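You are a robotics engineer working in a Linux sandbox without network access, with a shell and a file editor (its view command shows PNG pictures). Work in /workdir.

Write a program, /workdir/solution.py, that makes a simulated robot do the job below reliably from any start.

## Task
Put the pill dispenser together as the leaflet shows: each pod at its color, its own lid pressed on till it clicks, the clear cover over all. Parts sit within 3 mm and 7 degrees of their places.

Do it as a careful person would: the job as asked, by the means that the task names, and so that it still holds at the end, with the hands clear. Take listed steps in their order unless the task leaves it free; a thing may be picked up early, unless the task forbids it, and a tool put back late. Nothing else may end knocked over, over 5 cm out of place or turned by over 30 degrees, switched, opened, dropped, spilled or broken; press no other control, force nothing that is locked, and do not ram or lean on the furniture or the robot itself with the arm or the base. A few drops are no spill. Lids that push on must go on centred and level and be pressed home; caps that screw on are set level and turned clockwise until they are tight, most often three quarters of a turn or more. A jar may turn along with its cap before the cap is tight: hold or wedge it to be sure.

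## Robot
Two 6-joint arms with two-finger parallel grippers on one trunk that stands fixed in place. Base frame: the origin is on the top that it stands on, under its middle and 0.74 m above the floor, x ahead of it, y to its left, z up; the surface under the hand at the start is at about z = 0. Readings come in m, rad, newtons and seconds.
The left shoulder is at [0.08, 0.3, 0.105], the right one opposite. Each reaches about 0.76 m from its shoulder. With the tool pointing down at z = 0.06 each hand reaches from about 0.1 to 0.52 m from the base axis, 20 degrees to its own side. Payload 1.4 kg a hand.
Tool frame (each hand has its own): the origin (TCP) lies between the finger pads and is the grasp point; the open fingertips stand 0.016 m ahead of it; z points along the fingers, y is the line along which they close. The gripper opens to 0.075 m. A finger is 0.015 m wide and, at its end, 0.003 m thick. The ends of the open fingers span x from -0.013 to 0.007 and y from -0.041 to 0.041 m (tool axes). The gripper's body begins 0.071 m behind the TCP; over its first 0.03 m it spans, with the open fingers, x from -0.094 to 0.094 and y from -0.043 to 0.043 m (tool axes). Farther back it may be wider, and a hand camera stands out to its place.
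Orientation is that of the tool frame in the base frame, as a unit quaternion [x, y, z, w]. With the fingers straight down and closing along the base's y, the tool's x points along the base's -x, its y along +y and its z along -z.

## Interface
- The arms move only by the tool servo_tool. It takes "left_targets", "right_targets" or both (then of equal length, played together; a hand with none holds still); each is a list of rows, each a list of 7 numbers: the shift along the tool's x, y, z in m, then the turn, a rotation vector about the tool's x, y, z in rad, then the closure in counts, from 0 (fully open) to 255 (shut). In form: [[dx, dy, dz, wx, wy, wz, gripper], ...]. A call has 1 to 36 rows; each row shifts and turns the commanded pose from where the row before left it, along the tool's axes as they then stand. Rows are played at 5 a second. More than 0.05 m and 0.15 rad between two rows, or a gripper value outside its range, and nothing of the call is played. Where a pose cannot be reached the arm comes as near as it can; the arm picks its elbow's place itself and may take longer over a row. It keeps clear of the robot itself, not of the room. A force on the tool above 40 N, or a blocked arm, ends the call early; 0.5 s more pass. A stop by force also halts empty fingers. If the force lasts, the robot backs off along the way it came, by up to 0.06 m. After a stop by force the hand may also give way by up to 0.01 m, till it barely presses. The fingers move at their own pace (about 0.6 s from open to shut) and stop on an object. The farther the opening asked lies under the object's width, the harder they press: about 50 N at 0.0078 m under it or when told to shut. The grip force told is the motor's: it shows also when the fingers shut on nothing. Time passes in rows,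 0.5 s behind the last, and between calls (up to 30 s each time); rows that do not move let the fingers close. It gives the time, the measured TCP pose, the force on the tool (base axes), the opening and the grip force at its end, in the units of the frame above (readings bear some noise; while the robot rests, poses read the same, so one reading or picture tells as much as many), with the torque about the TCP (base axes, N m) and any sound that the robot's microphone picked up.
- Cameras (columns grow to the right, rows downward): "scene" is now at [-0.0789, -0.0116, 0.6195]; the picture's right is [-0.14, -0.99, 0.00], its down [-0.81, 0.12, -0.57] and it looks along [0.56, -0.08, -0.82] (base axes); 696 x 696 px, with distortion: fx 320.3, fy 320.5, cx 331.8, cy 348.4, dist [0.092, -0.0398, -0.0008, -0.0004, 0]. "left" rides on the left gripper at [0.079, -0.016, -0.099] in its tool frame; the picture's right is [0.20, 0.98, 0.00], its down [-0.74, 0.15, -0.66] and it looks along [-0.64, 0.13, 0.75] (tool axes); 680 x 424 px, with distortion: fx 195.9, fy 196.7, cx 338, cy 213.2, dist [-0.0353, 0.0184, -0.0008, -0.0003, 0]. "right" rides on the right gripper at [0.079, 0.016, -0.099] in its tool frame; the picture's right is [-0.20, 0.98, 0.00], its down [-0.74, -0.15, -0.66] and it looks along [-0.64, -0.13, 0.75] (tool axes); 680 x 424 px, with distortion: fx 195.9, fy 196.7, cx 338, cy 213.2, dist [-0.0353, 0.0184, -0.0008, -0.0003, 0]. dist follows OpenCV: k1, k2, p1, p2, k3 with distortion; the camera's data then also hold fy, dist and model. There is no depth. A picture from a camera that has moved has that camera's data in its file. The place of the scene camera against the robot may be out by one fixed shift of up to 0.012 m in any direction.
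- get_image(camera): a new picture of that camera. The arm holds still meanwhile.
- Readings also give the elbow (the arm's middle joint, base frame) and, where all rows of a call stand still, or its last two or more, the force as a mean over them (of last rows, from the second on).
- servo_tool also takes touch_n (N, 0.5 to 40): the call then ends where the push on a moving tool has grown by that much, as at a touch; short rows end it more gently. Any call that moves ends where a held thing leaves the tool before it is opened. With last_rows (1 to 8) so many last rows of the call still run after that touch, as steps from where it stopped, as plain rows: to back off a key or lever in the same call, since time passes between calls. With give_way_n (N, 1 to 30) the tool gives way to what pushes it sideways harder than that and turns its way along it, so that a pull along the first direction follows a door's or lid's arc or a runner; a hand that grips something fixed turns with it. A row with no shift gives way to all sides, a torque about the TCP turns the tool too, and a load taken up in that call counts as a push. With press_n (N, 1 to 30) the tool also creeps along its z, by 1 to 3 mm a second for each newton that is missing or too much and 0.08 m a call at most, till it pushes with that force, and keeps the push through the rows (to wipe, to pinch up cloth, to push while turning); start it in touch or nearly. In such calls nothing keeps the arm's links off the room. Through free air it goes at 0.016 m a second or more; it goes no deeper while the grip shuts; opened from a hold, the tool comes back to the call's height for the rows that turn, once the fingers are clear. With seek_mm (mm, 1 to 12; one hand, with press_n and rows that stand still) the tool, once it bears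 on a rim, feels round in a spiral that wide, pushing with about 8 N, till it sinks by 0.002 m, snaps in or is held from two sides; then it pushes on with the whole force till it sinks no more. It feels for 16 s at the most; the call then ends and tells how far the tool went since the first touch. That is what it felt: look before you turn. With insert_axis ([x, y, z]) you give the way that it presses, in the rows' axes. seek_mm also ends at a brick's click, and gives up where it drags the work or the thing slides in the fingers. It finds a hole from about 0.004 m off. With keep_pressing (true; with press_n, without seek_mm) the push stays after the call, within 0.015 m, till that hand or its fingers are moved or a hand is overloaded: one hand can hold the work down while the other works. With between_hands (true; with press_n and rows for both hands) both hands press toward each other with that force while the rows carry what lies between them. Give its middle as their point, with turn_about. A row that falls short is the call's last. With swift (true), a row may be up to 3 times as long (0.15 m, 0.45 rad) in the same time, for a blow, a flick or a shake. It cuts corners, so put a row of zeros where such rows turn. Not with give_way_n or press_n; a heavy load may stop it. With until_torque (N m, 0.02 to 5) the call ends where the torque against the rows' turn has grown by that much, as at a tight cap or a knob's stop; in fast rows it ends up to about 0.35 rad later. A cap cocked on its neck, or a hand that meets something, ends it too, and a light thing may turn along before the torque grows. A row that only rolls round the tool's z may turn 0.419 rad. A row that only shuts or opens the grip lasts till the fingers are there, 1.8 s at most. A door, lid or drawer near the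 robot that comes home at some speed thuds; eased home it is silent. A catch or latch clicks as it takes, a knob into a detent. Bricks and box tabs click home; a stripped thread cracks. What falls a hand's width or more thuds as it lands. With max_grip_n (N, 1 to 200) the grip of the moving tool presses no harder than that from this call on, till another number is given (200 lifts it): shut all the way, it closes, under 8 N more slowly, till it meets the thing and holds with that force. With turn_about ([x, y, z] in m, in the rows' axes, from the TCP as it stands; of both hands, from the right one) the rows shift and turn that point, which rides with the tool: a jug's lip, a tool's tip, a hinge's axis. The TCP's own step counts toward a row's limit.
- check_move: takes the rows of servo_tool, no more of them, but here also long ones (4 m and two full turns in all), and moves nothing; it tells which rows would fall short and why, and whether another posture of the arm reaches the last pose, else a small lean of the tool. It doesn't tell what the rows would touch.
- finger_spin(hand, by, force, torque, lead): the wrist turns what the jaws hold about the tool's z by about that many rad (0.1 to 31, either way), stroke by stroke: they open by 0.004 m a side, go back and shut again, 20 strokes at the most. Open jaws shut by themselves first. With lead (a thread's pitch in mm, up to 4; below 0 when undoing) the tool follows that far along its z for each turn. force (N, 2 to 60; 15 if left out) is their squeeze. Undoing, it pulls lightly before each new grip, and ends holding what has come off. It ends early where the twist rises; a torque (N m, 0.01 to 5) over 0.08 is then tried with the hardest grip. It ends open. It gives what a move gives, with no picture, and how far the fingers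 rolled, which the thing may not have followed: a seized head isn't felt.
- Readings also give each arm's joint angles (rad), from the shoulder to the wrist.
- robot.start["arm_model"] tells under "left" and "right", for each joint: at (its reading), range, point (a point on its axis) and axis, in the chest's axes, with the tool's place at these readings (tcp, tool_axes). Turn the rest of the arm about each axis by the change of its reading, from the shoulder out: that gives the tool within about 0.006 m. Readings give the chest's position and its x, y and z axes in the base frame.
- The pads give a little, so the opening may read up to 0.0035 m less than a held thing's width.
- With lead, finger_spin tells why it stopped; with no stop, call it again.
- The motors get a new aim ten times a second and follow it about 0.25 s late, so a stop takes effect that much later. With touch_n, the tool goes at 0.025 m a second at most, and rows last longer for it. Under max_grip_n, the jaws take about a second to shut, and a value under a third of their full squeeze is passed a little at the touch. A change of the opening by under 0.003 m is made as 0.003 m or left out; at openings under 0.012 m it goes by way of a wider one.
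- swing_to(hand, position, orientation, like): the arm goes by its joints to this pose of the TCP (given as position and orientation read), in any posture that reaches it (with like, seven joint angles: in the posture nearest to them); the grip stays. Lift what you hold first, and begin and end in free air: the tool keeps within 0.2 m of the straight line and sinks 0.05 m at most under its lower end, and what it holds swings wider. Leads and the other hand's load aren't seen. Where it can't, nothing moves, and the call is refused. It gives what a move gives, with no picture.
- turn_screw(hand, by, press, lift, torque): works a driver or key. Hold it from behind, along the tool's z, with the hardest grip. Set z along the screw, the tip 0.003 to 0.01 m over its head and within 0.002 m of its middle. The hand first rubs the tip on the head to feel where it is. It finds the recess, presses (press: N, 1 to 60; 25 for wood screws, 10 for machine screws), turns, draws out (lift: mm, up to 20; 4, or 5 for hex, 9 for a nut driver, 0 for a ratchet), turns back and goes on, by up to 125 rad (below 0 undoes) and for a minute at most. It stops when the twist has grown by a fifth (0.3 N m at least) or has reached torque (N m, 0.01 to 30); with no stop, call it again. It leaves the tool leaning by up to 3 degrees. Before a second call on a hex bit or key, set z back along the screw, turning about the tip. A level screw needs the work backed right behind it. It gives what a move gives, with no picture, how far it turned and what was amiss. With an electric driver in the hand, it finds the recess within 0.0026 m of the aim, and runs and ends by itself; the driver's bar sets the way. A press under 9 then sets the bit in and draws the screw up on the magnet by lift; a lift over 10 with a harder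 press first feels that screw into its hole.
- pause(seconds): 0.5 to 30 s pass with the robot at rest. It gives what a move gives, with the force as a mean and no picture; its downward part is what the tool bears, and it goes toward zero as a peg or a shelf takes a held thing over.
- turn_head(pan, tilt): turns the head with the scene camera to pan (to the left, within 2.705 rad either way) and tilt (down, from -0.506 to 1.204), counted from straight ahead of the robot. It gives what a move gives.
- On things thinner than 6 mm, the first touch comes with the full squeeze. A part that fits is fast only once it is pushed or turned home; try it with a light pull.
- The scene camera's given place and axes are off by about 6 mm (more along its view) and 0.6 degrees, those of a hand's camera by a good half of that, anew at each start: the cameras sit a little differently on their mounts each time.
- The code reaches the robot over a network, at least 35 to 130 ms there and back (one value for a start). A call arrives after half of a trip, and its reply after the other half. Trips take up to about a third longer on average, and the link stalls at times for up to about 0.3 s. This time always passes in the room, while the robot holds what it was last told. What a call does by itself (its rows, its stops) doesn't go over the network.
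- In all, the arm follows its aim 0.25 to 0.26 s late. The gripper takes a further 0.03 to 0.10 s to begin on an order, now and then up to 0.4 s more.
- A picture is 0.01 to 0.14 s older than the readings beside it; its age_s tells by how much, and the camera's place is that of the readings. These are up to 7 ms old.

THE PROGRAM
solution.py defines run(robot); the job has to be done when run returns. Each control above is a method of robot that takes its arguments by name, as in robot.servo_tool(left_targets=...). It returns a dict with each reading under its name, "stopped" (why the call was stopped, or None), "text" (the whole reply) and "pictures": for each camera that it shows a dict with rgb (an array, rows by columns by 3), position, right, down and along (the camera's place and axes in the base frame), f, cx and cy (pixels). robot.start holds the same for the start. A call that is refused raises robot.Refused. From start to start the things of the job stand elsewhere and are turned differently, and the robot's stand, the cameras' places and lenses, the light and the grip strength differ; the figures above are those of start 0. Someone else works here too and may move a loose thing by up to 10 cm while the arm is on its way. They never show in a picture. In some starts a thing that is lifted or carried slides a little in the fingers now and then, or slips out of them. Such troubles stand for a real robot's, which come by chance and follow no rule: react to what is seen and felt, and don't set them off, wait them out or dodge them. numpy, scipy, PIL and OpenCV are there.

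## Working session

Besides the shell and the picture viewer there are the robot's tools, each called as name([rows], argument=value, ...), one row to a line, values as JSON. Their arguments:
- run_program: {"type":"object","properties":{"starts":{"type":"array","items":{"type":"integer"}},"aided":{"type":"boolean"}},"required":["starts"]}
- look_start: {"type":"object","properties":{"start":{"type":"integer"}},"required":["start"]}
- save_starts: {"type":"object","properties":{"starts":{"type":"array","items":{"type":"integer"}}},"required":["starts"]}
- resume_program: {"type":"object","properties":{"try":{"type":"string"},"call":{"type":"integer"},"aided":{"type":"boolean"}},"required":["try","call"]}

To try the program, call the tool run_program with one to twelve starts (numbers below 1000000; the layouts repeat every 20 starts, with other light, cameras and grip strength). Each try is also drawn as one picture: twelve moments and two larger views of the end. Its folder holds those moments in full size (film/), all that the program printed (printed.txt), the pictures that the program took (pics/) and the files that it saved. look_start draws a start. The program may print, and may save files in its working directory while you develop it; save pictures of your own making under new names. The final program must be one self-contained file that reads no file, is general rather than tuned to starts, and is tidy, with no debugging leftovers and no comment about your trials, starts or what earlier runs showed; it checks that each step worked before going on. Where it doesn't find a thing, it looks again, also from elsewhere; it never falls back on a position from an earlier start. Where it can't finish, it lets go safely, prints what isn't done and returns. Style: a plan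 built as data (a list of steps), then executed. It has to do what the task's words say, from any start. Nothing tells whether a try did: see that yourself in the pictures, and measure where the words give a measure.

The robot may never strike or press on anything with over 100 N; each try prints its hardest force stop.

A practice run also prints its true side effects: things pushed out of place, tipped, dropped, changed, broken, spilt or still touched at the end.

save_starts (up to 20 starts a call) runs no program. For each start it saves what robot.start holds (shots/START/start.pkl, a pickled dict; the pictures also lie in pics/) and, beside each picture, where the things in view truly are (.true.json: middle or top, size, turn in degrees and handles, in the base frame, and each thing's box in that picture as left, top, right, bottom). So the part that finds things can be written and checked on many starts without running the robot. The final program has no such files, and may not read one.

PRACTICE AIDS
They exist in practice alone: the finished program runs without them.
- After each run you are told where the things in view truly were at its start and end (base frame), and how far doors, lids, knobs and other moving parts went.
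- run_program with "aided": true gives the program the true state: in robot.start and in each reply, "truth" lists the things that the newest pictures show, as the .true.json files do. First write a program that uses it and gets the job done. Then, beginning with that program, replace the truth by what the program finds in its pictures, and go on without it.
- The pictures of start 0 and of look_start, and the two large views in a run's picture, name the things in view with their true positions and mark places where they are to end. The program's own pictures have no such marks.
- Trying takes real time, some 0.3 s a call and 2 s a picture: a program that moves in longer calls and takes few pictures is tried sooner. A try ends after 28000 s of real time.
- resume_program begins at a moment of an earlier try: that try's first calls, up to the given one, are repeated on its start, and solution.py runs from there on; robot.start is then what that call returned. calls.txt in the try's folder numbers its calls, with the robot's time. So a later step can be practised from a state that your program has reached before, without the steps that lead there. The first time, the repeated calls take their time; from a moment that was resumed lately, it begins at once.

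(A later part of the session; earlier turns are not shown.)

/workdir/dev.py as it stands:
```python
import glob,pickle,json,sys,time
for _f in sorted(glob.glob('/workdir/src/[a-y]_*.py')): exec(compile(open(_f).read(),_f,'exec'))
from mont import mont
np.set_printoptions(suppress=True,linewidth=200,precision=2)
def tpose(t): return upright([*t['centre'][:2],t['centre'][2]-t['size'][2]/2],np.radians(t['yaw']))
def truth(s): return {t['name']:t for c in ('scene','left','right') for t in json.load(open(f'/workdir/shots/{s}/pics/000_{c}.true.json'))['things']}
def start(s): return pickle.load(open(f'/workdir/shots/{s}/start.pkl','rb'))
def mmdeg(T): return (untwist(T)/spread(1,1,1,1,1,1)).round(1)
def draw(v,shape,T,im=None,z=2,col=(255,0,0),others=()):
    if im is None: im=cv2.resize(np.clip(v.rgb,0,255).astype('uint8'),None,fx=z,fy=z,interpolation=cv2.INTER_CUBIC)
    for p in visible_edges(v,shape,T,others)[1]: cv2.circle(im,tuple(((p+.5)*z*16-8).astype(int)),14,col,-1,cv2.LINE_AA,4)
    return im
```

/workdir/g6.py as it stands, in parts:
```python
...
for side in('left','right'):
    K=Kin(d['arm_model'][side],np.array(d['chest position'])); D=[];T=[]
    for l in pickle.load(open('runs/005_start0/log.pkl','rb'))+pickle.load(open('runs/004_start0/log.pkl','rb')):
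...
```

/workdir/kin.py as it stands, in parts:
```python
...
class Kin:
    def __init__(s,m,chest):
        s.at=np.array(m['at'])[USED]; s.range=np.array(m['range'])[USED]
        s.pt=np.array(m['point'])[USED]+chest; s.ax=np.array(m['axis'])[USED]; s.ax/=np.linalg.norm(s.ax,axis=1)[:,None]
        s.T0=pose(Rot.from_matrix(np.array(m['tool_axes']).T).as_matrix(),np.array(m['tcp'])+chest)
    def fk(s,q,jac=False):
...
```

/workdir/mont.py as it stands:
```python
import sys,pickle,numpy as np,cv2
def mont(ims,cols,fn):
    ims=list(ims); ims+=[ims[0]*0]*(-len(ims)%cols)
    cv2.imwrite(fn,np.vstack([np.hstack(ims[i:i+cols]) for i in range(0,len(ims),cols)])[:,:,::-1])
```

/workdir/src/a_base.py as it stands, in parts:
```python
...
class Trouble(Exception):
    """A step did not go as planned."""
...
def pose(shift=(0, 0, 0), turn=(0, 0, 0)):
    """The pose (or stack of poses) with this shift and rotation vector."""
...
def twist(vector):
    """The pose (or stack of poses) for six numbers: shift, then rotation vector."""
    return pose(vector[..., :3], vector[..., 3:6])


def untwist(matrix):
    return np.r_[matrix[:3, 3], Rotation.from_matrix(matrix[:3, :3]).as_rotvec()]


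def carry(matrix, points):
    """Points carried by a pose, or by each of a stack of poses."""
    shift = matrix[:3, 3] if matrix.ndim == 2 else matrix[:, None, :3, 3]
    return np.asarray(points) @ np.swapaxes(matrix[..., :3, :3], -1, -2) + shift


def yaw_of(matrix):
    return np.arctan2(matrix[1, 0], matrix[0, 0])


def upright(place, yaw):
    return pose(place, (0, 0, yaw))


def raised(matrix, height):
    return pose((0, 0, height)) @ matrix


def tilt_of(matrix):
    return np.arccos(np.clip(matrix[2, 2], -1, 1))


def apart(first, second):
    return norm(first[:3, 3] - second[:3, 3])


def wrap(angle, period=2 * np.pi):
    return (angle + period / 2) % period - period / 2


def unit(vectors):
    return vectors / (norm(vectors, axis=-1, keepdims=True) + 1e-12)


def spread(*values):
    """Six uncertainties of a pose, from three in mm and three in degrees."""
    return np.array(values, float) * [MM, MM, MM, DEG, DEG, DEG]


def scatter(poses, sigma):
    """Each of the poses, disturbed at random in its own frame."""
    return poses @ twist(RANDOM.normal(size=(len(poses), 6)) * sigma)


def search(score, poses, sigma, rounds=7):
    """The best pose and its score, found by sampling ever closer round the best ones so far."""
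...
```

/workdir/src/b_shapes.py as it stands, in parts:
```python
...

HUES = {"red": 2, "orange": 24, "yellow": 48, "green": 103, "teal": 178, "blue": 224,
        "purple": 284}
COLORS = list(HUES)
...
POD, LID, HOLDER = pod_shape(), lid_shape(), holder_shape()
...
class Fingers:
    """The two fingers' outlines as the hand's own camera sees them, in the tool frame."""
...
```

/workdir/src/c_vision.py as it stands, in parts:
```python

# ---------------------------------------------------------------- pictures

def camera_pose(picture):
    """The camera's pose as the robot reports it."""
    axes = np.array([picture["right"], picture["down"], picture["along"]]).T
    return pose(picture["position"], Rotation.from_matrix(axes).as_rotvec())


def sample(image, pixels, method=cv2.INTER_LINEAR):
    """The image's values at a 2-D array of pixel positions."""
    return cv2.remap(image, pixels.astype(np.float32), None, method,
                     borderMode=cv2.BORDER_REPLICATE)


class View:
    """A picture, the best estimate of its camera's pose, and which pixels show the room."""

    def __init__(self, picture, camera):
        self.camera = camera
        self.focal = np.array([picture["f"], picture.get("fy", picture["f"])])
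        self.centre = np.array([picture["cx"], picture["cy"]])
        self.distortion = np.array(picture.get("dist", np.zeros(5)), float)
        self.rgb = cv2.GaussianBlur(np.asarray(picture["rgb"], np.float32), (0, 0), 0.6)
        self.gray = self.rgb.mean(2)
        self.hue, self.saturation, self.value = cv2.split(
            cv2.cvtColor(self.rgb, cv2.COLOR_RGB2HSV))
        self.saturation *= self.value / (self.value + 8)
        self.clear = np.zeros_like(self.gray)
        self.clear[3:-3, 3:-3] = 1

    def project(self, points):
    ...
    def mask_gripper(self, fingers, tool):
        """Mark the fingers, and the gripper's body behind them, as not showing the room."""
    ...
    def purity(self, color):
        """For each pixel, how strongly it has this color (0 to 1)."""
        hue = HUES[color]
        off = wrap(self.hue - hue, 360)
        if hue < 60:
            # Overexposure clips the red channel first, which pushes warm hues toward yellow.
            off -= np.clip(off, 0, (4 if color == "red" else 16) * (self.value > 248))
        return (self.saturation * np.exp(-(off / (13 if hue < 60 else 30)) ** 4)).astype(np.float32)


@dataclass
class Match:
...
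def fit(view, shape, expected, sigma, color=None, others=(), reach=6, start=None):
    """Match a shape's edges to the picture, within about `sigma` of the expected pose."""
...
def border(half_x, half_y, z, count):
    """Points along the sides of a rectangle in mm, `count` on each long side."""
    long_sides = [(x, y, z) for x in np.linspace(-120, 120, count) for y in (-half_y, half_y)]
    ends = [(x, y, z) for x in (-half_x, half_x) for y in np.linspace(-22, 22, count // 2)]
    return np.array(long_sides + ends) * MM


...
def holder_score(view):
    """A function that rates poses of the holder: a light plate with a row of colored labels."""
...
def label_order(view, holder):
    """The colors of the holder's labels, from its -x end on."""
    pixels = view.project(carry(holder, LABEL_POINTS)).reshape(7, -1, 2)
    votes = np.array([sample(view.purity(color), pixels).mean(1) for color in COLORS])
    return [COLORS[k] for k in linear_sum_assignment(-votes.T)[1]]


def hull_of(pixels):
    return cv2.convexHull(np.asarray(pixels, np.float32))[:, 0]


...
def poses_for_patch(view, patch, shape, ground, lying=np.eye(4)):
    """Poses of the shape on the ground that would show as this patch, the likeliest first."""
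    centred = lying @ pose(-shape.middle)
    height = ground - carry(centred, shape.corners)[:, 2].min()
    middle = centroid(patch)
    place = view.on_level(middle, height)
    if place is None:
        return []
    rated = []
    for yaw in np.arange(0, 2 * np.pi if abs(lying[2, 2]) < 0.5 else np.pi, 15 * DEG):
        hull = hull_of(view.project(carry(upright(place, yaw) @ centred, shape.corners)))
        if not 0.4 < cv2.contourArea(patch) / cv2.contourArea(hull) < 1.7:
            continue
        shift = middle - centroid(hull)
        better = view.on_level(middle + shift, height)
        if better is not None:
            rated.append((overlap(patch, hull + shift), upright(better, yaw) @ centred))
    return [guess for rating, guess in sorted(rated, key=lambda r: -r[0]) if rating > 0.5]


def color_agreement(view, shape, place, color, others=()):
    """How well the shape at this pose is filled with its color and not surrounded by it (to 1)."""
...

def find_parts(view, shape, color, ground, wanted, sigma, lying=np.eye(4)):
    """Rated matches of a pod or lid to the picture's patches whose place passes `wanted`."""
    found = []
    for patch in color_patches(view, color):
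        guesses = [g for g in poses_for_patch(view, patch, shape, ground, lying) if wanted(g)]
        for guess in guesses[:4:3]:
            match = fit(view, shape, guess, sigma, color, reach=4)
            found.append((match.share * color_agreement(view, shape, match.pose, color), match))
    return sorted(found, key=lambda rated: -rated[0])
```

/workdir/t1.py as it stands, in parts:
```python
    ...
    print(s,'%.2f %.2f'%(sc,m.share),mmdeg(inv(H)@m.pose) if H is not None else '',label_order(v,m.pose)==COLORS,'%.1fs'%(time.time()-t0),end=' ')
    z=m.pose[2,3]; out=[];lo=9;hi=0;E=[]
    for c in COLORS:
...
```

```bash
cd /workdir; python3 - <<'E'
s=open('src/c_vision.py').read()
s=s.replace('''    def __init__(self, picture, camera):
        self.camera = camera''','''    def __init__(self, picture, camera, white_balance=1.0):
        self.camera = camera''')
s=s.replace('''        self.rgb = cv2.GaussianBlur(np.asarray(picture["rgb"], np.float32), (0, 0), 0.6)
''','''        self.rgb = cv2.GaussianBlur(np.asarray(picture["rgb"], np.float32), (0, 0), 0.6)
        self.clipped = self.rgb[..., 0] > 248
        self.rgb *= np.float32(white_balance)
        self.purities = {}
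''')
a=s.index('        hue = HUES[color]'); b=s.index('@dataclass')
s=s[:a]+'''        if color not in self.purities:
            warm = HUES[color] < 60
            off = wrap(self.hue - HUES[color], 360)
            # Overexposure clips the red channel first, which pushes warm hues toward yellow.
            off -= np.clip(off, 0, warm * (4 if color == "red" else 16) * self.clipped)
            self.purities[color] = self.saturation * np.exp(-(off / (13 if warm else 30)) ** 4)
        return self.purities[color]


'''+s[b:]
s=s.replace('''def hull_of(''','''def white_balance(view, holder):
    """The channel gains that turn the mat round the holder its own cool gray."""
    pixels = view.project(carry(holder, border(150, 60, 0, 40)))[None]
    mat = np.median(sample(view.rgb, pixels)[sample(view.clear, pixels) > 0.99], axis=0)
    return np.clip(np.array([0.96, 1.0, 1.01]) * mat[1] / mat, 0.75, 1.35)


def hull_of(''')
s=s.replace('''def find_parts(''','''def top_agreement(view, shape, place):
    """How well the top looks plain (a lid) or hollow (a pod), whichever the shape is (to 1)."""
    spots = np.array(list(product(np.linspace(-12, 12, 9), (-18, -15, -12, -9, 9, 12, 15, 18),
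                                  [shape.bounds[1, 2] / MM]))) * MM
    dark, light = np.percentile(sample(view.value, view.project(carry(place, spots))[None]), (15, 85))
    plain = np.clip((dark / (light + 1) - 0.68) / 0.17, 0, 1)
    return 0.4 + 0.6 * (plain if shape is LID else 1 - plain)


def rating(view, shape, match, color, others=()):
    """How sure it is that the match shows this very part (to 1)."""
    value = match.share * color_agreement(view, shape, match.pose, color, others)
    return value * (top_agreement(view, shape, match.pose) if tilt_of(match.pose) < 0.6 else 0.8)


def find_parts(''')
s=s.replace("found.append((match.share * color_agreement(view, shape, match.pose, color), match))","found.append((rating(view, shape, match, color), match))")
s=s.replace("for rating, guess in sorted(rated, key=lambda r: -r[0]) if rating > 0.5]","for value, guess in sorted(rated, key=lambda r: -r[0]) if value > 0.5]")
open('src/c_vision.py','w').write(s)
s=open('src/b_shapes.py').read()
s=s.replace('''{"red": 2, "orange": 24, "yellow": 48, "green": 103, "teal": 178, "blue": 224,
        "purple": 284}''','''{"red": 0, "orange": 23, "yellow": 48, "green": 105, "teal": 178, "blue": 226,
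        "purple": 282}''')
open('src/b_shapes.py','w').write(s)
E
cat > src/d_arm.py <<'E'

# ---------------------------------------------------------------- the arms

JOINTS = [0, 1, 3, 4, 5, 6]  # the third of the seven readings is a dummy
FULL_OPENING = 0.075
FINGERTIP = 0.017  # how far the fingertips stand ahead of the TCP
FINGERS_DOWN = pose(turn=(0, np.pi, 0))
TRAVEL_HEIGHT = 0.10  # of the TCP above the mat


def angle_about(axis, first, second):
    return np.arctan2(axis @ np.cross(first, second),
                      first @ second - (first @ axis) * (second @ axis))


class Chain:
    """An arm's kinematics: a turntable, three parallel joints, a sideways wrist and a roll."""

    def __init__(self, model, chest):
        self.home, self.limits = np.array(model["at"])[JOINTS], np.array(model["range"])[JOINTS]
        self.points = np.array(model["point"])[JOINTS] + chest
        self.axes = unit(np.array(model["axis"])[JOINTS])
        self.home_tool = pose(np.add(model["tcp"], chest),
                              Rotation.from_matrix(np.transpose(model["tool_axes"])).as_rotvec())
        self.base = self.points[0] * (1, 1, 0)
        self.hand_length = (self.home_tool[:3, 3] - self.points[4]) @ self.home_tool[:3, 2]
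        self.outward = np.cross(self.axes[1], (0, 0, 1))
        joints = np.array([*self.points[1:4], self.wrist(self.home_tool)]) - self.base
        in_plane = joints @ self.outward + 1j * joints[:, 2]
        self.shoulder, self.links = in_plane[0], np.diff(in_plane)

    def wrist(self, tool):
        return tool[:3, 3] - self.hand_length * tool[:3, 2]

    def frames(self, joints):
        turns = pose(turn=self.axes * (joints - self.home)[:, None])
        turns[:, :3, 3] = self.points - np.einsum("nij,nj->ni", turns[:, :3, :3], self.points)
        for k in range(1, 6):
            turns[k] = turns[k - 1] @ turns[k]
        return turns

    def forward(self, joints):
        return self.frames(joints)[-1] @ self.home_tool

    def jacobian(self, joints, point=(0, 0, 0)):
        """Shift and turn of a point of the tool, in base axes, for each joint's turn."""
        frames = self.frames(joints)
        axes = np.einsum("nij,nj->ni", frames[:, :3, :3], self.axes)
        pivots = np.einsum("nij,nj->ni", frames[:, :3, :3], self.points) + frames[:, :3, 3]
        return np.c_[np.cross(axes, carry(frames[-1] @ self.home_tool, point) - pivots), axes].T

    def levers(self, joints):
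        """How far the wrist hangs out beyond each of the three parallel joints."""
        links = self.links * np.exp(-1j * np.cumsum((joints - self.home)[1:4]))
        return np.cumsum(links.real[::-1])[::-1]

    def inverse(self, tool):
        """The joint angles for a pose, whatever their limits, or None if it lies too far out."""
        wrist = self.wrist(tool) - self.base
        swivel = angle_about(self.axes[0], self.outward, wrist)
        turn = (pose(turn=-swivel * self.axes[0]) @ tool)[:3, :3] @ self.home_tool[:3, :3].T
        pitch_axis, side_axis, roll_axis = self.axes[3:]
        pitch = angle_about(pitch_axis, roll_axis, turn @ roll_axis)
        roll = angle_about(roll_axis, turn.T @ pitch_axis, pitch_axis)
        side = np.arcsin(pitch_axis @ turn @ roll_axis) - np.arcsin(pitch_axis @ roll_axis)
        side *= np.sign(pitch_axis @ np.cross(side_axis, roll_axis))
        upper, fore, last = self.links
        goal = norm(wrist[:2]) + 1j * wrist[2] - last * np.exp(-1j * pitch) - self.shoulder
        cosine = (abs(goal) ** 2 + abs(upper) ** 2 - abs(fore) ** 2) / (2 * abs(goal * upper))
        if abs(cosine) > 1:
            return None
        elbow = goal * abs(upper / goal) * np.exp(1j * np.arccos(cosine))
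        bends = np.diff([0, -np.angle(elbow / upper), -np.angle((goal - elbow) / fore), pitch])
        return self.home + np.r_[swivel, wrap(bends), side, roll]


class Arm:
    """One arm with its gripper and camera. Its poses are true ones, as far as they are known."""

    def __init__(self, robot, side):
        self.robot, self.side = robot, side
        self.sign = 1 if side == "left" else -1
        self.chain = Chain(robot.start["arm_model"][side], robot.start["chest position"])
        self.errors = np.zeros(12)  # joint offsets (6), sag of three joints (3), base shift (3)
        self.trim = np.eye(4)  # what the last sight of the holder adds to these errors
        self.white_balance = 1.0
        self.closure = 0
        self.sounds = []
        self.read(robot.start)
        self.aim = self.joints.copy()  # the commanded joint angles
        self.mount = (inv(self.chain.forward(self.joints))
                      @ camera_pose(robot.start["pictures"][side]))

    def read(self, reply):
        joints = np.array(reply[f"{self.side}_joint angles"])[JOINTS]
        rounding = reply[f"{self.side}_position"] - self.chain.forward(joints)[:3, 3]
        self.joints = joints + np.linalg.pinv(self.chain.jacobian(joints)[:3]) @ rounding
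        self.opening = reply[f"{self.side}_opening"]
        self.force = np.array(reply[f"{self.side}_ft_force"])

    def deflection(self, joints, errors):
        return errors[:6] + np.r_[0, errors[6:9] * self.chain.levers(joints), 0, 0]

    def modelled_tool(self, joints, errors):
        return pose(errors[9:]) @ self.chain.forward(joints + self.deflection(joints, errors))

    def tool(self, joints=None):
        return self.trim @ self.modelled_tool(self.joints if joints is None else joints, self.errors)

    def solve(self, tool, margin=0.01):
        """The joint readings that give this pose, or None if they come too near their limits."""
        target = inv(self.trim) @ tool
        target[:3, 3] -= self.errors[9:]
        true = self.chain.inverse(target)
        if true is None:
            return None
        joints = true - self.deflection(true - self.errors[:6], self.errors)
        low, high = self.chain.limits.T
        return joints if np.all((joints > low + margin) & (joints < high - margin)) else None

    def solve_leaning(self, tool):
        """The joint readings for this place, with the tool leaning outward as far as it must."""
        axis = np.cross(unit((tool[:3, 3] - self.chain.base) * (1, 1, 0)), (0, 0, 1))
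        for lean in np.arange(0, 0.9, 0.02):
            joints = self.solve(tool @ pose(turn=tool[:3, :3].T @ axis * lean), -np.inf)
            if joints is not None:
                allowed = np.clip(joints, *(self.chain.limits + (0.015, -0.015)).T)
                if np.allclose(joints[:5], allowed[:5]):
                    return allowed
        raise Trouble(f"the {self.side} arm cannot reach {tool[:3, 3].round(2)}")

    def polar(self, bearing, radius, height, yaw=0.0, pitch=0.0):
        """A pose of the tool, given from this arm's base."""
        return (upright(self.chain.base, bearing) @ upright((radius, 0, height), yaw)
                @ FINGERS_DOWN @ pose(turn=(0, -pitch, 0)))

    def rows(self, waypoints, speed):
        """Servo rows that lead through joint waypoints, at most `speed` metres a row."""
        rows, joints, last = [], self.aim, self.chain.forward(self.aim)
        for goal in waypoints:
            motion = np.array([self.chain.jacobian(at) @ (goal - joints) for at in (joints, goal)])
            count = max(norm(motion[:, :3], axis=1).max() / speed,
                        norm(motion[:, 3:], axis=1).max() / 0.13, 1)
            for between in np.linspace(joints, goal, int(np.ceil(count)) + 1)[1:]:
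                here = self.chain.forward(between)
                rows.append([*map(float, untwist(inv(last) @ here)), self.closure])
                last = here
            joints = goal
        return rows

    def play(self, waypoints, speed=0.035, rest=1):
        """Move through joint waypoints, then stand still for `rest` rows."""
        waypoints = [np.clip(w, *(self.chain.limits + (0.004, -0.004)).T) for w in waypoints]
        rows = self.rows(waypoints + waypoints[-1:] * rest, speed)
        for first in range(0, len(rows), 36):
            reply = self.robot.servo_tool(**{f"{self.side}_targets": rows[first:first + 36]})
            self.read(reply)
            self.sounds += [str(value) for key, value in reply.items() if "sound" in key]
            if reply["stopped"] or "out of reach" in reply["text"]:
                self.aim = self.joints.copy()
                raise Trouble(f"the {self.side} arm stopped: {reply['stopped'] or 'out of reach'}")
        self.aim = waypoints[-1]

    def move(self, *tools, speed=0.015, rest=1):
        self.play([self.solve_leaning(tool) for tool in tools], speed, rest)

    def route(self, tool, floor):
        """Joint waypoints that go up to the height `floor`, across, and down to a pose."""
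        def lifted(joints, share=1.0):
            place = self.tool(joints)
            rise = floor - place[2, 3]
            return self.solve_leaning(raised(place, share * rise)) if rise > 0 else joints

        goal = self.solve_leaning(tool)
        first, last = lifted(self.aim), lifted(goal)
        across = np.linspace(first, last, 2 + int(abs(last - first)[1:4].max() / 0.4))
        return [lifted(self.aim, 0.4), *map(lifted, across), lifted(goal, 0.4), goal]

    def can_follow(self, waypoints):
        """Whether the robot finds this way clear of its own body."""
        rows = self.rows(waypoints, 0.035)
        poses = [np.eye(4)]
        for row in rows:
            poses.append(poses[-1] @ twist(np.array(row[:6])))
        poses = [poses[int(k)] for k in np.linspace(0, len(rows), min(len(rows), 24) + 1)]
        rows = [[*map(float, untwist(inv(a) @ b)), self.closure] for a, b in zip(poses, poses[1:])]
        return "fall short" not in self.robot.check_move(**{f"{self.side}_targets": rows})["text"]

    def set_opening(self, opening):
        """Choose the opening for the moves to come."""
        self.closure = int(round(255 * (1 - np.clip(opening / FULL_OPENING, 0, 1))))

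    def grip(self, opening):
        self.set_opening(opening)
        self.play([self.aim], rest=2)

    def look(self, mask=True):
        picture = self.robot.get_image(camera=self.side)["pictures"][self.side]
        view = View(picture, self.tool() @ self.mount, self.white_balance)
        if mask:
            view.mask_gripper(Fingers(self.sign, self.opening), self.tool())
        return view

    def find_mount(self):
        """Find where the camera really sits from how it sees the fingers."""
        view, fingers = self.look(mask=False), Fingers(self.sign, self.opening)
        fingers.outlines = carry(inv(self.mount), fingers.outlines)
        match = fit(view, fingers, view.camera, spread(4, 4, 4, 0.3, 0.3, 0.3), reach=20)
        if match.share > 0.6:
            self.mount = self.mount @ inv(match.pose) @ view.camera
        return match.share > 0.6


class Calibration:
    """A Kalman filter that learns both arms' errors and the holder's place from sights of it."""

    ARM_SIGMA = np.r_[[0.03] * 6, [0.04] * 3, [0.002] * 3]
    BACKLASH = 0.004

    def __init__(self, arms, holder):
        self.arms = arms
        self.state = np.r_[np.zeros(24), holder[:3, 3], yaw_of(holder)]
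        self.covariance = np.diag(np.r_[self.ARM_SIGMA, self.ARM_SIGMA, 0.01, 0.01, 0.005, 0.02] ** 2)

    @property
    def holder(self):
        return upright(self.state[24:27], self.state[27])

    def holder_moved(self, holder):
        for index, value in zip((24, 25, 27), (*holder[:2, 3], yaw_of(holder))):
            self.state[index] = value
            self.covariance[index] = self.covariance[:, index] = 0
            self.covariance[index, index] = 0.02 ** 2

    def update(self, arm, view, match):
        """Take in a sight of the holder; set the arm's trim and the view's camera to agree."""
        seen = inv(view.camera) @ match.pose
        first = 12 * self.arms.index(arm)

        def miss(state):
            camera = arm.modelled_tool(arm.joints, state[first:first + 12]) @ arm.mount
            return untwist(inv(upright(state[24:27], state[27])) @ camera @ seen)

        self.covariance[(24, 25, 27), (24, 25, 27)] += (0.3 * MM) ** 2
        state = self.state
        for _ in range(3):
            now = miss(state)
            slope = np.array([miss(state + step) - now for step in np.eye(28) * 1e-5]).T / 1e-5
            play = slope[:, first:first + 6] * self.BACKLASH
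            doubt = slope @ self.covariance @ slope.T + 9 * match.covariance + play @ play.T
            gain = self.covariance @ slope.T @ inv(doubt)
            state = self.state - gain @ (now + slope @ (self.state - state))
        self.state = state
        self.covariance -= gain @ doubt @ gain.T
        for each, errors in zip(self.arms, state[:24].reshape(2, 12)):
            each.errors = errors
        view.camera = self.holder @ inv(seen)
        arm.trim = view.camera @ inv(arm.modelled_tool(arm.joints, arm.errors) @ arm.mount)

E
cat > t3.py <<'E'
from dev import *
class Fake:
    def __init__(s,d): s.start=d
    def get_image(s,camera): return s.start
for s in range(20):
    r=Fake(start(s)); o=[]
    for side in('left','right'):
        a=Arm(r,side); m0=a.mount.copy(); ok=a.find_mount(); o+=[ok,((a.mount-m0)[:3,3]*1e3).round(1)]
    if s<6 or not(o[0] and o[2]): print(s,*o)
for side in('left','right'):
    a=Arm(r,side); a.errors=RANDOM.normal(size=12)*Calibration.ARM_SIGMA; e=[]
    for i in range(300):
        q=a.chain.home+RANDOM.uniform(-1,1,6)*[1.5,.5,.7,.5,.5,1.9]-[0,0,0,.5,0,0]; q2=a.solve(a.tool(q)); e.append(abs(q2-q).max())
    t=time.time(); T=a.tool(q); [a.solve(T) for i in range(100)]; print(np.sort(e)[-5:]*1e3,(time.time()-t)*10,'ms')
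E
python3 t3.py; sed -i 's/    z=m.pose\[2,3\]/    v=View(p,camera_pose(p),white_balance(v,m.pose)); z=m.pose[2,3]/; s/a<b+.05/a<b+.15/' t1.py; python3 t1.py | sed 's/.*yaw//'
```

```text
0 True [ 5.4  2.1 -4. ] True [-1.9 -0.6  0.1]
1 True [-1.7  0.2  0.2] True [ 3.  -6.  -3.1]
2 True [ 5.4 -3.  -2.1] True [-1.6 -0.8  1.2]
3 True [ 2.2  1.3 -7.9] True [-3.8 -1.   1.1]
4 True [-3.7 -0.5  5.4] True [-3.9 -2.3  2.8]
5 True [-1.6 -1.  -2.9] True [-2.6 -6.3  5.2]
 [1. 5.] 1.9s ['yellow pod 0.72/0.58']
 [2. 2.] 2.0s ['yellow pod 0.60/0.48']
 [2. 2.] 2.0s []
 [3. 4.] 1.9s ['purple lid 0.00/0.30']
 [3. 6.] 1.9s ['teal pod 0.57/0.51', 'purple lid 0.00/0.32']
 [2. 2.] 1.9s []
 [1. 2.] 2.2s []
 [2. 5.] 2.1s []
 [8. 9.] 1.8s ['red pod 0.00/0.35', 'orange pod 0.00/0.43', 'green pod 0.00/0.18']
 [1. 1.] 2.1s []
 [2. 2.] 2.0s ['blue pod 0.25/0.37']
 [2. 3.] 2.0s []
 [4. 6.] 1.9s []
 [2. 2.] 2.0s []
 [3. 5.] 2.0s ['purple lid 0.00/0.30']
 [1. 3.] 1.9s ['yellow pod 0.66/0.56', 'purple lid 0.00/0.31']
 [2. 2.] 2.0s []
 [2. 2.] 2.0s ['blue lid 0.44/0.37']
 [2. 3.] 2.0s []
 [2. 3.] 2.3s []Traceback (most recent call last):
  File "/workdir/t3.py", line 13, in <module>
    q=a.chain.home+RANDOM.uniform(-1,1,6)*[1.5,.5,.7,.5,.5,1.9]-[0,0,0,.5,0,0]; q2=a.solve(a.tool(q)); e.append(abs(q2-q).max())
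                                                                                                                    ~~^~
TypeError: unsupported operand type(s) for -: 'NoneType' and 'float'
```

```bash
cd /workdir; sed -i 's/q2=a.solve(a.tool(q)); e.append(abs(q2-q).max())/q2=a.solve(a.tool(q),-9); e.append(abs(q2-q).max() if q2 is not None else 9); (e[-1]>.002 and len([x for x in e if x>.002])<3) and print(q,q2)/; s/range(20)/range(1)/' t3.py; python3 t3.py
```

```text
0 True [ 5.4  2.1 -4. ] True [-1.9 -0.6  0.1]
[ 0.1   0.31  0.73  0.58  1.95 -0.24] [ 0.07  0.3   0.73  0.58  1.91 -0.24]
[ 0.59  0.09  1.73  1.06  1.17 -1.72] [ 0.47  0.33  1.46  1.14  1.14 -1.85]
[9000. 9000. 9000. 9000. 9000.] 0.1799464225769043 ms
[-0.04  0.82  1.77  0.65  1.68 -0.06] [-0.05  0.82  1.77  0.65  1.68 -0.07]
[ 0.12  0.41  0.86  0.87  1.59 -0.87] [ 0.03  0.54  0.58  1.02  1.51 -0.92]
[9000. 9000. 9000. 9000. 9000.] 0.1768326759338379 ms
```

```bash
cd /workdir; python3 - <<'E'
s=open('src/d_arm.py').read()
s=s.replace('''        self.hand_length = (self.home_tool[:3, 3] - self.points[4]) @ self.home_tool[:3, 2]
''','''        wrist = self.points[5] + self.axes[5] * (self.axes[5] @ (self.points[4] - self.points[5]))
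        self.wrist = carry(inv(self.home_tool), wrist)
''')
s=s.replace("self.wrist(self.home_tool)]","wrist]")
s=s.replace('''    def wrist(self, tool):
        return tool[:3, 3] - self.hand_length * tool[:3, 2]

''','')
s=s.replace("self.wrist(tool) - self.base","carry(tool, self.wrist) - self.base")
open('src/d_arm.py','w').write(s)
E
python3 t3.py
cat > src/e_job.py <<'E'

# ---------------------------------------------------------------- knowing where things are

@dataclass(eq=False)
class Part:
    name: str
    shape: Shape
    color: str = None
    pose: np.ndarray = None  # where it was last seen, if it lies loose
    seated: bool = False


SEAT_HEIGHT = {POD: POCKET_FLOOR, LID: POCKET_FLOOR + 22 * MM, COVER: POCKET_FLOOR}
TIP_HEIGHT = {POD: 11 * MM, LID: 2.5 * MM, COVER: 22 * MM}  # of the fingertips on a held part


class Bench:
    """The arms, the holder and the parts, and the ways of finding them."""

    def __init__(self, robot):
        self.robot = robot
        self.arms = [Arm(robot, "left"), Arm(robot, "right")]
        self.pods = {color: Part(f"{color} pod", POD, color) for color in COLORS}
        self.lids = {color: Part(f"{color} lid", LID, color) for color in COLORS}
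        self.cover = Part("cover", COVER)
        self.parts = [*self.pods.values(), *self.lids.values(), self.cover]
        self.scene_balance, self.scene_trim = 1.0, np.eye(4)
        self.calibration = self.order = self.scene = None

    @property
    def holder(self):
        return self.calibration.holder

    @property
    def ground(self):
        return self.holder[2, 3] if self.calibration else 0.0

    def seat(self, part):
        """The pose in which a part is to end."""
        x = (self.order.index(part.color) - 3) * POCKET_PITCH if part.color else 0.0
        return self.holder @ pose((x, POCKET_Y, SEAT_HEIGHT[part.shape]))

    def solids(self, *without):
        """Shapes and poses of the parts whose places are known."""
        return [(part.shape, self.seat(part) if part.seated else part.pose) for part in self.parts
                if part not in without and (part.seated or part.pose is not None)]

    def opaque(self, *without):
        return self.solids(self.cover, *without)

    def travel(self, arm, tool, height=TRAVEL_HEIGHT):
        arm.play(arm.route(tool, self.ground + height))

    def park(self, arm):
        self.travel(arm, arm.polar(arm.sign * 0.6, 0.19, 0.14, pitch=0.1))

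    def look_from_head(self):
        picture = self.robot.get_image(camera="scene")["pictures"]["scene"]
        return View(picture, self.scene_trim @ camera_pose(picture), self.scene_balance)

    def holder_from_head(self, view):
        grid = np.array(list(product(np.arange(0.12, 0.58, 0.015), np.arange(-0.46, 0.47, 0.02),
                                     [self.ground], [0], [0], np.arange(-160, -19, 8) * DEG)))
        guess, _ = search(holder_score(view), twist(grid), spread(10, 6, 0, 0, 0, 4))
        return fit(view, HOLDER, guess, spread(8, 8, 5, 0.2, 0.2, 3), reach=4)

    def sight_holder(self, arm, view, held=()):
        """Match the holder in a hand's picture and set the arm's pose right by it."""
        others = self.opaque() + list(held)
        match = fit(view, HOLDER, self.holder, spread(4, 4, 4, 1.5, 1.5, 1.5), None, others, 8)
        if match.share < 0.6:
            tool = arm.tool()
            swayed = scatter(np.tile(tool, (6000, 1, 1)), spread(10, 10, 8, 3, 3, 2))
            guess, _ = search(holder_score(view), swayed @ inv(tool) @ self.holder,
                              spread(4, 4, 4, 2, 2, 1))
            match = max((fit(view, HOLDER, guess, spread(8, 8, 8, 5, 4, 3), None, others, reach)
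                         for reach in (8, 12, 16)), key=lambda m: m.share)
            match = fit(view, HOLDER, match.pose, spread(8, 8, 8, 5, 4, 3), None, others, 5)
        note("holder", arm.side, match.share, match.count, inv(self.holder) @ match.pose)
        if match.share < 0.5 or match.count < 60:
            return False
        self.calibration.update(arm, view, match)
        return True

    def calibrate(self, arm):
        """Look at the holder from several postures, to learn the arm's errors."""
        to_holder = self.holder[:2, 3] - arm.chain.base[:2]
        bearing, radius = np.arctan2(to_holder[1], to_holder[0]), min(norm(to_holder) - 0.03, 0.38)
        facing = np.clip(wrap(yaw_of(self.holder) + np.pi / 2 - bearing), -0.9, 0.9)
        along = facing - np.copysign(1.4, facing)
        sights = 0
        for reach, yaw, pitch in ((radius, facing, 0), (radius, along, 0), (0.2, facing, 0.1),
                                  (radius - 0.06, (facing + along) / 2, 0.25)):
            self.travel(arm, arm.polar(bearing, reach, self.ground + TRAVEL_HEIGHT, yaw, pitch))
            view = arm.look()
            if self.sight_holder(arm, view):
                sights += 1
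                if sights == 1:
                    arm.white_balance = white_balance(view, self.holder)
        note("errors", arm.errors * 1e3, self.holder)
        return sights >= 2

    def on_bench(self, place):
        """Whether a loose part may lie there: within reach, and short of the leaflet."""
        local = carry(inv(self.holder), place[:3, 3])
        near = min(norm((place[:3, 3] - arm.chain.base)[:2]) for arm in self.arms) < 0.62
        on_labels = abs(local[0]) < 0.13 and -0.05 < local[1] < -0.015
        return near and place[0, 3] > -0.1 and local[1] < 0.25 and not on_labels

    def take_stock(self, view, sigma, parts):
        """Note the places of those of these pods and lids that the picture shows."""
        for color in COLORS:
            pair = [part for part in (self.pods[color], self.lids[color]) if not part.seated]
            if not set(pair) & set(parts):
                continue
            finds = [(value, part, match.pose) for part in pair for value, match
                     in find_parts(view, part.shape, color, self.ground, self.on_bench, sigma)]
            taken = [self.seat(self.pods[color])] if self.pods[color].seated else []
            for value, part, place in sorted(finds, key=lambda find: -find[0]):
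                if value > 0.3 and part in pair and all(apart(place, t) > 0.02 for t in taken):
                    pair.remove(part)
                    taken.append(place)
                    if part in parts:
                        part.pose = place

    def survey(self):
        for arm in self.arms:
            arm.find_mount()
            self.park(arm)
        view = self.look_from_head()
        holder = self.holder_from_head(view).pose
        self.scene_balance = white_balance(view, holder)
        self.calibration = Calibration(self.arms, holder)
        for arm in self.arms[::-1]:
            self.calibrate(arm)
            self.park(arm)
        self.scene = self.look_from_head()
        self.order = label_order(self.scene, holder)
        self.scene_trim = self.holder @ inv(upright(holder[:3, 3], yaw_of(holder)))
        self.scene.camera = self.scene_trim @ self.scene.camera
        self.take_stock(self.scene, spread(10, 10, 2, 3, 3, 15), self.parts)

E
cat > devtail.py <<'E'


# ---- development logging
import pickle as _pk, time as _time, traceback as _tb
_LOG=[]; _FITS=[]; _N=[0]
def note(*a):
    def f(x):
        if isinstance(x,np.ndarray) and x.shape==(4,4): return '<'+' '.join('%.1f'%v for v in untwist(x)/spread(1,1,1,1,1,1))+'>'
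        if isinstance(x,np.ndarray): return '['+' '.join('%.1f'%v for v in x.ravel())+']'
        if isinstance(x,(float,np.floating)): return '%.3g'%x
        return str(x)
    print('#%d'%_N[0],*map(f,a),file=_OUT); _OUT.flush()
class _Spy:
    def __init__(s,r): s.r=r; s.start=r.start; s.Refused=r.Refused
    def __getattr__(s,n):
        def call(**k):
            _N[0]+=1; o=getattr(s.r,n)(**k); _LOG.append((n,k,o))
            if n=='servo_tool' and (o['stopped'] or any('sound' in x or 'heard' in x for x in o)): note('REPLY',o['stopped'],{x:v for x,v in o.items() if 'sound' in x or 'heard' in x})
            return o
        return call
_fit=fit
def fit(view,shape,expected,sigma,color=None,others=(),reach=6,start=None):
    m=_fit(view,shape,expected,sigma,color,others,reach,start); nm={POD:'POD',LID:'LID',HOLDER:'HOLDER',COVER:'COVER'}
    if shape in nm: _FITS.append(dict(n=view.n,cam=view.camera.copy(),wb=view.wb,clear=np.packbits(view.clear>0),shape=nm[shape],expected=expected,sigma=sigma,color=color,others=[(nm[a],b) for a,b in others if a in nm],reach=reach,start=start,pose=m.pose,share=m.share))
    return m
_vi=View.__init__
def _vinit(s,p,c,wb=1.0): _vi(s,p,c,wb); s.n=_N[0]; s.wb=wb
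View.__init__=_vinit
_run=run
def run(robot):
    global _OUT
    _OUT=open('notes.txt','w'); t=_time.time()
    try: _run(_Spy(robot))
    except Exception: print(_tb.format_exc()[-700:]); note(_tb.format_exc())
    finally:
        note('real',_time.time()-t,'cpu',_time.process_time(),'pics',sum(n=='get_image' for n,_,_ in _LOG))
        _pk.dump((robot.start,_LOG,_FITS),open('log.pkl','wb'))
E
cat > exp1.py <<'E'
def run(robot):
    b=Bench(robot); b.survey()
    for p in b.parts: note(p.name,p.pose)
    def tr(name):
        for n,k,o in _LOG[::-1]:
            for t in o.get('truth',[]):
                if t['name']==name: return t['centre'],t['yaw'],t['tilt']
    arm=b.arms[0]
    def pick(arm,part,sg):
        G=upright((0,0,TIP_HEIGHT[part.shape]+FINGERTIP),0 if sg>0 else np.pi)@FINGERS_DOWN
        if abs(wrap(yaw_of(part.pose)-yaw_of(b.holder)))>np.pi/2: part.pose=part.pose@pose(turn=(0,0,np.pi))
        arm.trim=np.eye(4); arm.set_opening(0.056)
        b.travel(arm,raised(part.pose@G,0.045))
        for h in (0.025,0.0):
            v=arm.look(); f=find_parts(v,part.shape,part.color,b.ground,lambda g:apart(g,part.pose)<.1,spread(10,10,4,8,8,15))
            note(part.name,f[0][0],f[0][1].share,f[0][1].pose); part.pose=f[0][1].pose
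            arm.move(raised(upright(part.pose[:3,3],yaw_of(part.pose))@G,h),speed=0.008)
        arm.look()
        arm.grip(0); held=inv(arm.tool())@part.pose; note('open',arm.opening*1e3,G@held)
        arm.move(raised(arm.tool(),0.04),speed=0.01)
        v=arm.look(); m=fit(v,part.shape,arm.tool()@held,spread(4,1,4,2,8,2),part.color); held=inv(arm.tool())@m.pose; note('held',m.share,m.count,G@held); part.pose=None
        return G,held
    def place(arm,part,G,held,hover,name,push):
        b.travel(arm,raised(b.seat(part),hover+0.012)@inv(held))
        for i in range(4):
            v=arm.look(); m=fit(v,part.shape,arm.tool()@held,spread(2,1,2,2,3,2),part.color); h2=inv(arm.tool())@m.pose
            b.sight_holder(arm,v,[(part.shape,m.pose)])
            note('held',m.share,m.count,G@h2,'vs seat',inv(b.seat(part))@arm.tool()@held,tr(name))
            if i<3: arm.play([arm.aim+(arm.solve_leaning(raised(b.seat(part),hover+0.003)@inv(held))-arm.joints)],speed=0.005)
        q0=arm.aim-arm.joints
        for z in (hover-0.002,hover-0.006,-0.003,-0.008)+push:
            arm.play([q0+arm.solve_leaning(raised(b.seat(part),z)@inv(held))],speed=0.003)
            pre=inv(b.seat(part))@arm.tool()@held
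            v=arm.look(); m=fit(v,part.shape,arm.tool()@held,spread(2,1,2,2,3,2),part.color,[(HOLDER,b.holder)]); h2=inv(arm.tool())@m.pose
            b.sight_holder(arm,v,[(part.shape,m.pose)])
            note('z',z*1e3,pre,inv(b.seat(part))@arm.tool()@held,'held',G@h2,'F',arm.force,'dq',(arm.joints-arm.aim)*1e3,tr(name))
        arm.play([arm.joints]); arm.grip(0.056); arm.move(raised(arm.tool(),0.04),speed=0.008)
        v=arm.look(); b.sight_holder(arm,v,[(part.shape,b.seat(part))]); m=fit(v,part.shape,b.seat(part),spread(3,3,4,8,8,5),part.color,[(HOLDER,b.holder)])
        note('after',m.share,inv(b.seat(part))@m.pose,tr(name)); part.seated=True
    for c in('red','yellow'):
        p=b.pods[c]; G,held=pick(arm,p,1); place(arm,p,G,held,0.008,c+' pill pod',())
    b.park(arm); arm=b.arms[1]
    p=b.lids['yellow']; G,held=pick(arm,p,-1); place(arm,p,G,held,0.006,'yellow pod lid',(-0.014,-0.02))
E
cat > mk.sh <<'E'
#!/bin/bash
cd /workdir; cat src/[a-y]_*.py ${1:-src/z_run.py} devtail.py > solution.py; python3 -m py_compile solution.py
E
chmod +x mk.sh; ./mk.sh exp1.py
```

```text
0 True [ 5.4  2.1 -4. ] True [-1.9 -0.6  0.1]
[0.19 0.2  0.2  0.21 0.24] 0.15549659729003906 ms
[0.36 0.36 0.37 0.39 0.41] 0.15581130981445312 ms
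```

run_program(starts=[11], aided=true)

```text
start 11: the program ran to its end; ended at 170 s after 116 calls; force stops 0; side effects: none; picture: runs/006_start11/film.png
truly, at the start (base frame, m): red pill pod middle [0.347, 0.201, 0.019], turned -92.0 degrees; orange pill pod middle [0.199, 0.164, 0.019], turned 90.0 degrees; yellow pill pod middle [0.437, 0.192, 0.019], turned -93.0 degrees; green pill pod middle [0.309, 0.271, 0.019], turned -98.0 degrees; teal pill pod middle [0.407, 0.136, 0.019], turned 57.0 degrees; blue pill pod middle [0.161, 0.246, 0.013], turned -81.0 degrees; purple pill pod middle [0.34, 0.137, 0.019], turned -94.0 degrees; dispenser cover middle [0.416, -0.05, 0.025], turned 93.0 degrees; red pod lid middle [0.206, -0.287, 0.01], turned -99.0 degrees; orange pod lid middle [0.392, -0.241, 0.01], turned -91.0 degrees; yellow pod lid middle [0.302, -0.231, 0.01], turned -102.0 degrees; green pod lid middle [0.353, -0.347, 0.01], turned 147.0 degrees; teal pod lid middle [0.139, -0.223, 0.008], turned -174.0 degrees; blue pod lid middle [0.296, -0.296, 0.01], turned -93.0 degrees; purple pod lid middle [0.244, -0.356, 0.01], turned -101.0 degrees; pill pod board middle [0.321, -0.047, 0.002], turned -96.0 degrees
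truly, at the end (base frame, m): red pill pod middle [0.297, 0.06, 0.031], turned 83.0 degrees; orange pill pod middle [0.199, 0.164, 0.019], turned 90.0 degrees; yellow pill pod middle [0.29, -0.01, 0.031], turned 84.0 degrees; green pill pod middle [0.309, 0.271, 0.019], turned -98.0 degrees; teal pill pod middle [0.407, 0.136, 0.019], turned 57.0 degrees; blue pill pod middle [0.161, 0.246, 0.013], turned -81.0 degrees; purple pill pod middle [0.34, 0.137, 0.019], turned -94.0 degrees; dispenser cover middle [0.416, -0.05, 0.025], turned 93.0 degrees; red pod lid middle [0.206, -0.287, 0.01], turned -99.0 degrees; orange pod lid middle [0.392, -0.241, 0.01], turned -91.0 degrees; yellow pod lid middle [0.29, -0.01, 0.044], turned 85.0 degrees; teal pod lid middle [0.139, -0.223, 0.008], turned -174.0 degrees; blue pod lid middle [0.296, -0.296, 0.01], turned -93.0 degrees; purple pod lid middle [0.244, -0.356, 0.01], turned -101.0 degrees; pill pod holder middle [0.281, -0.043, 0.015], turned -96.0 degrees; pill pod board middle [0.321, -0.047, 0.002], turned -96.0 degrees
```

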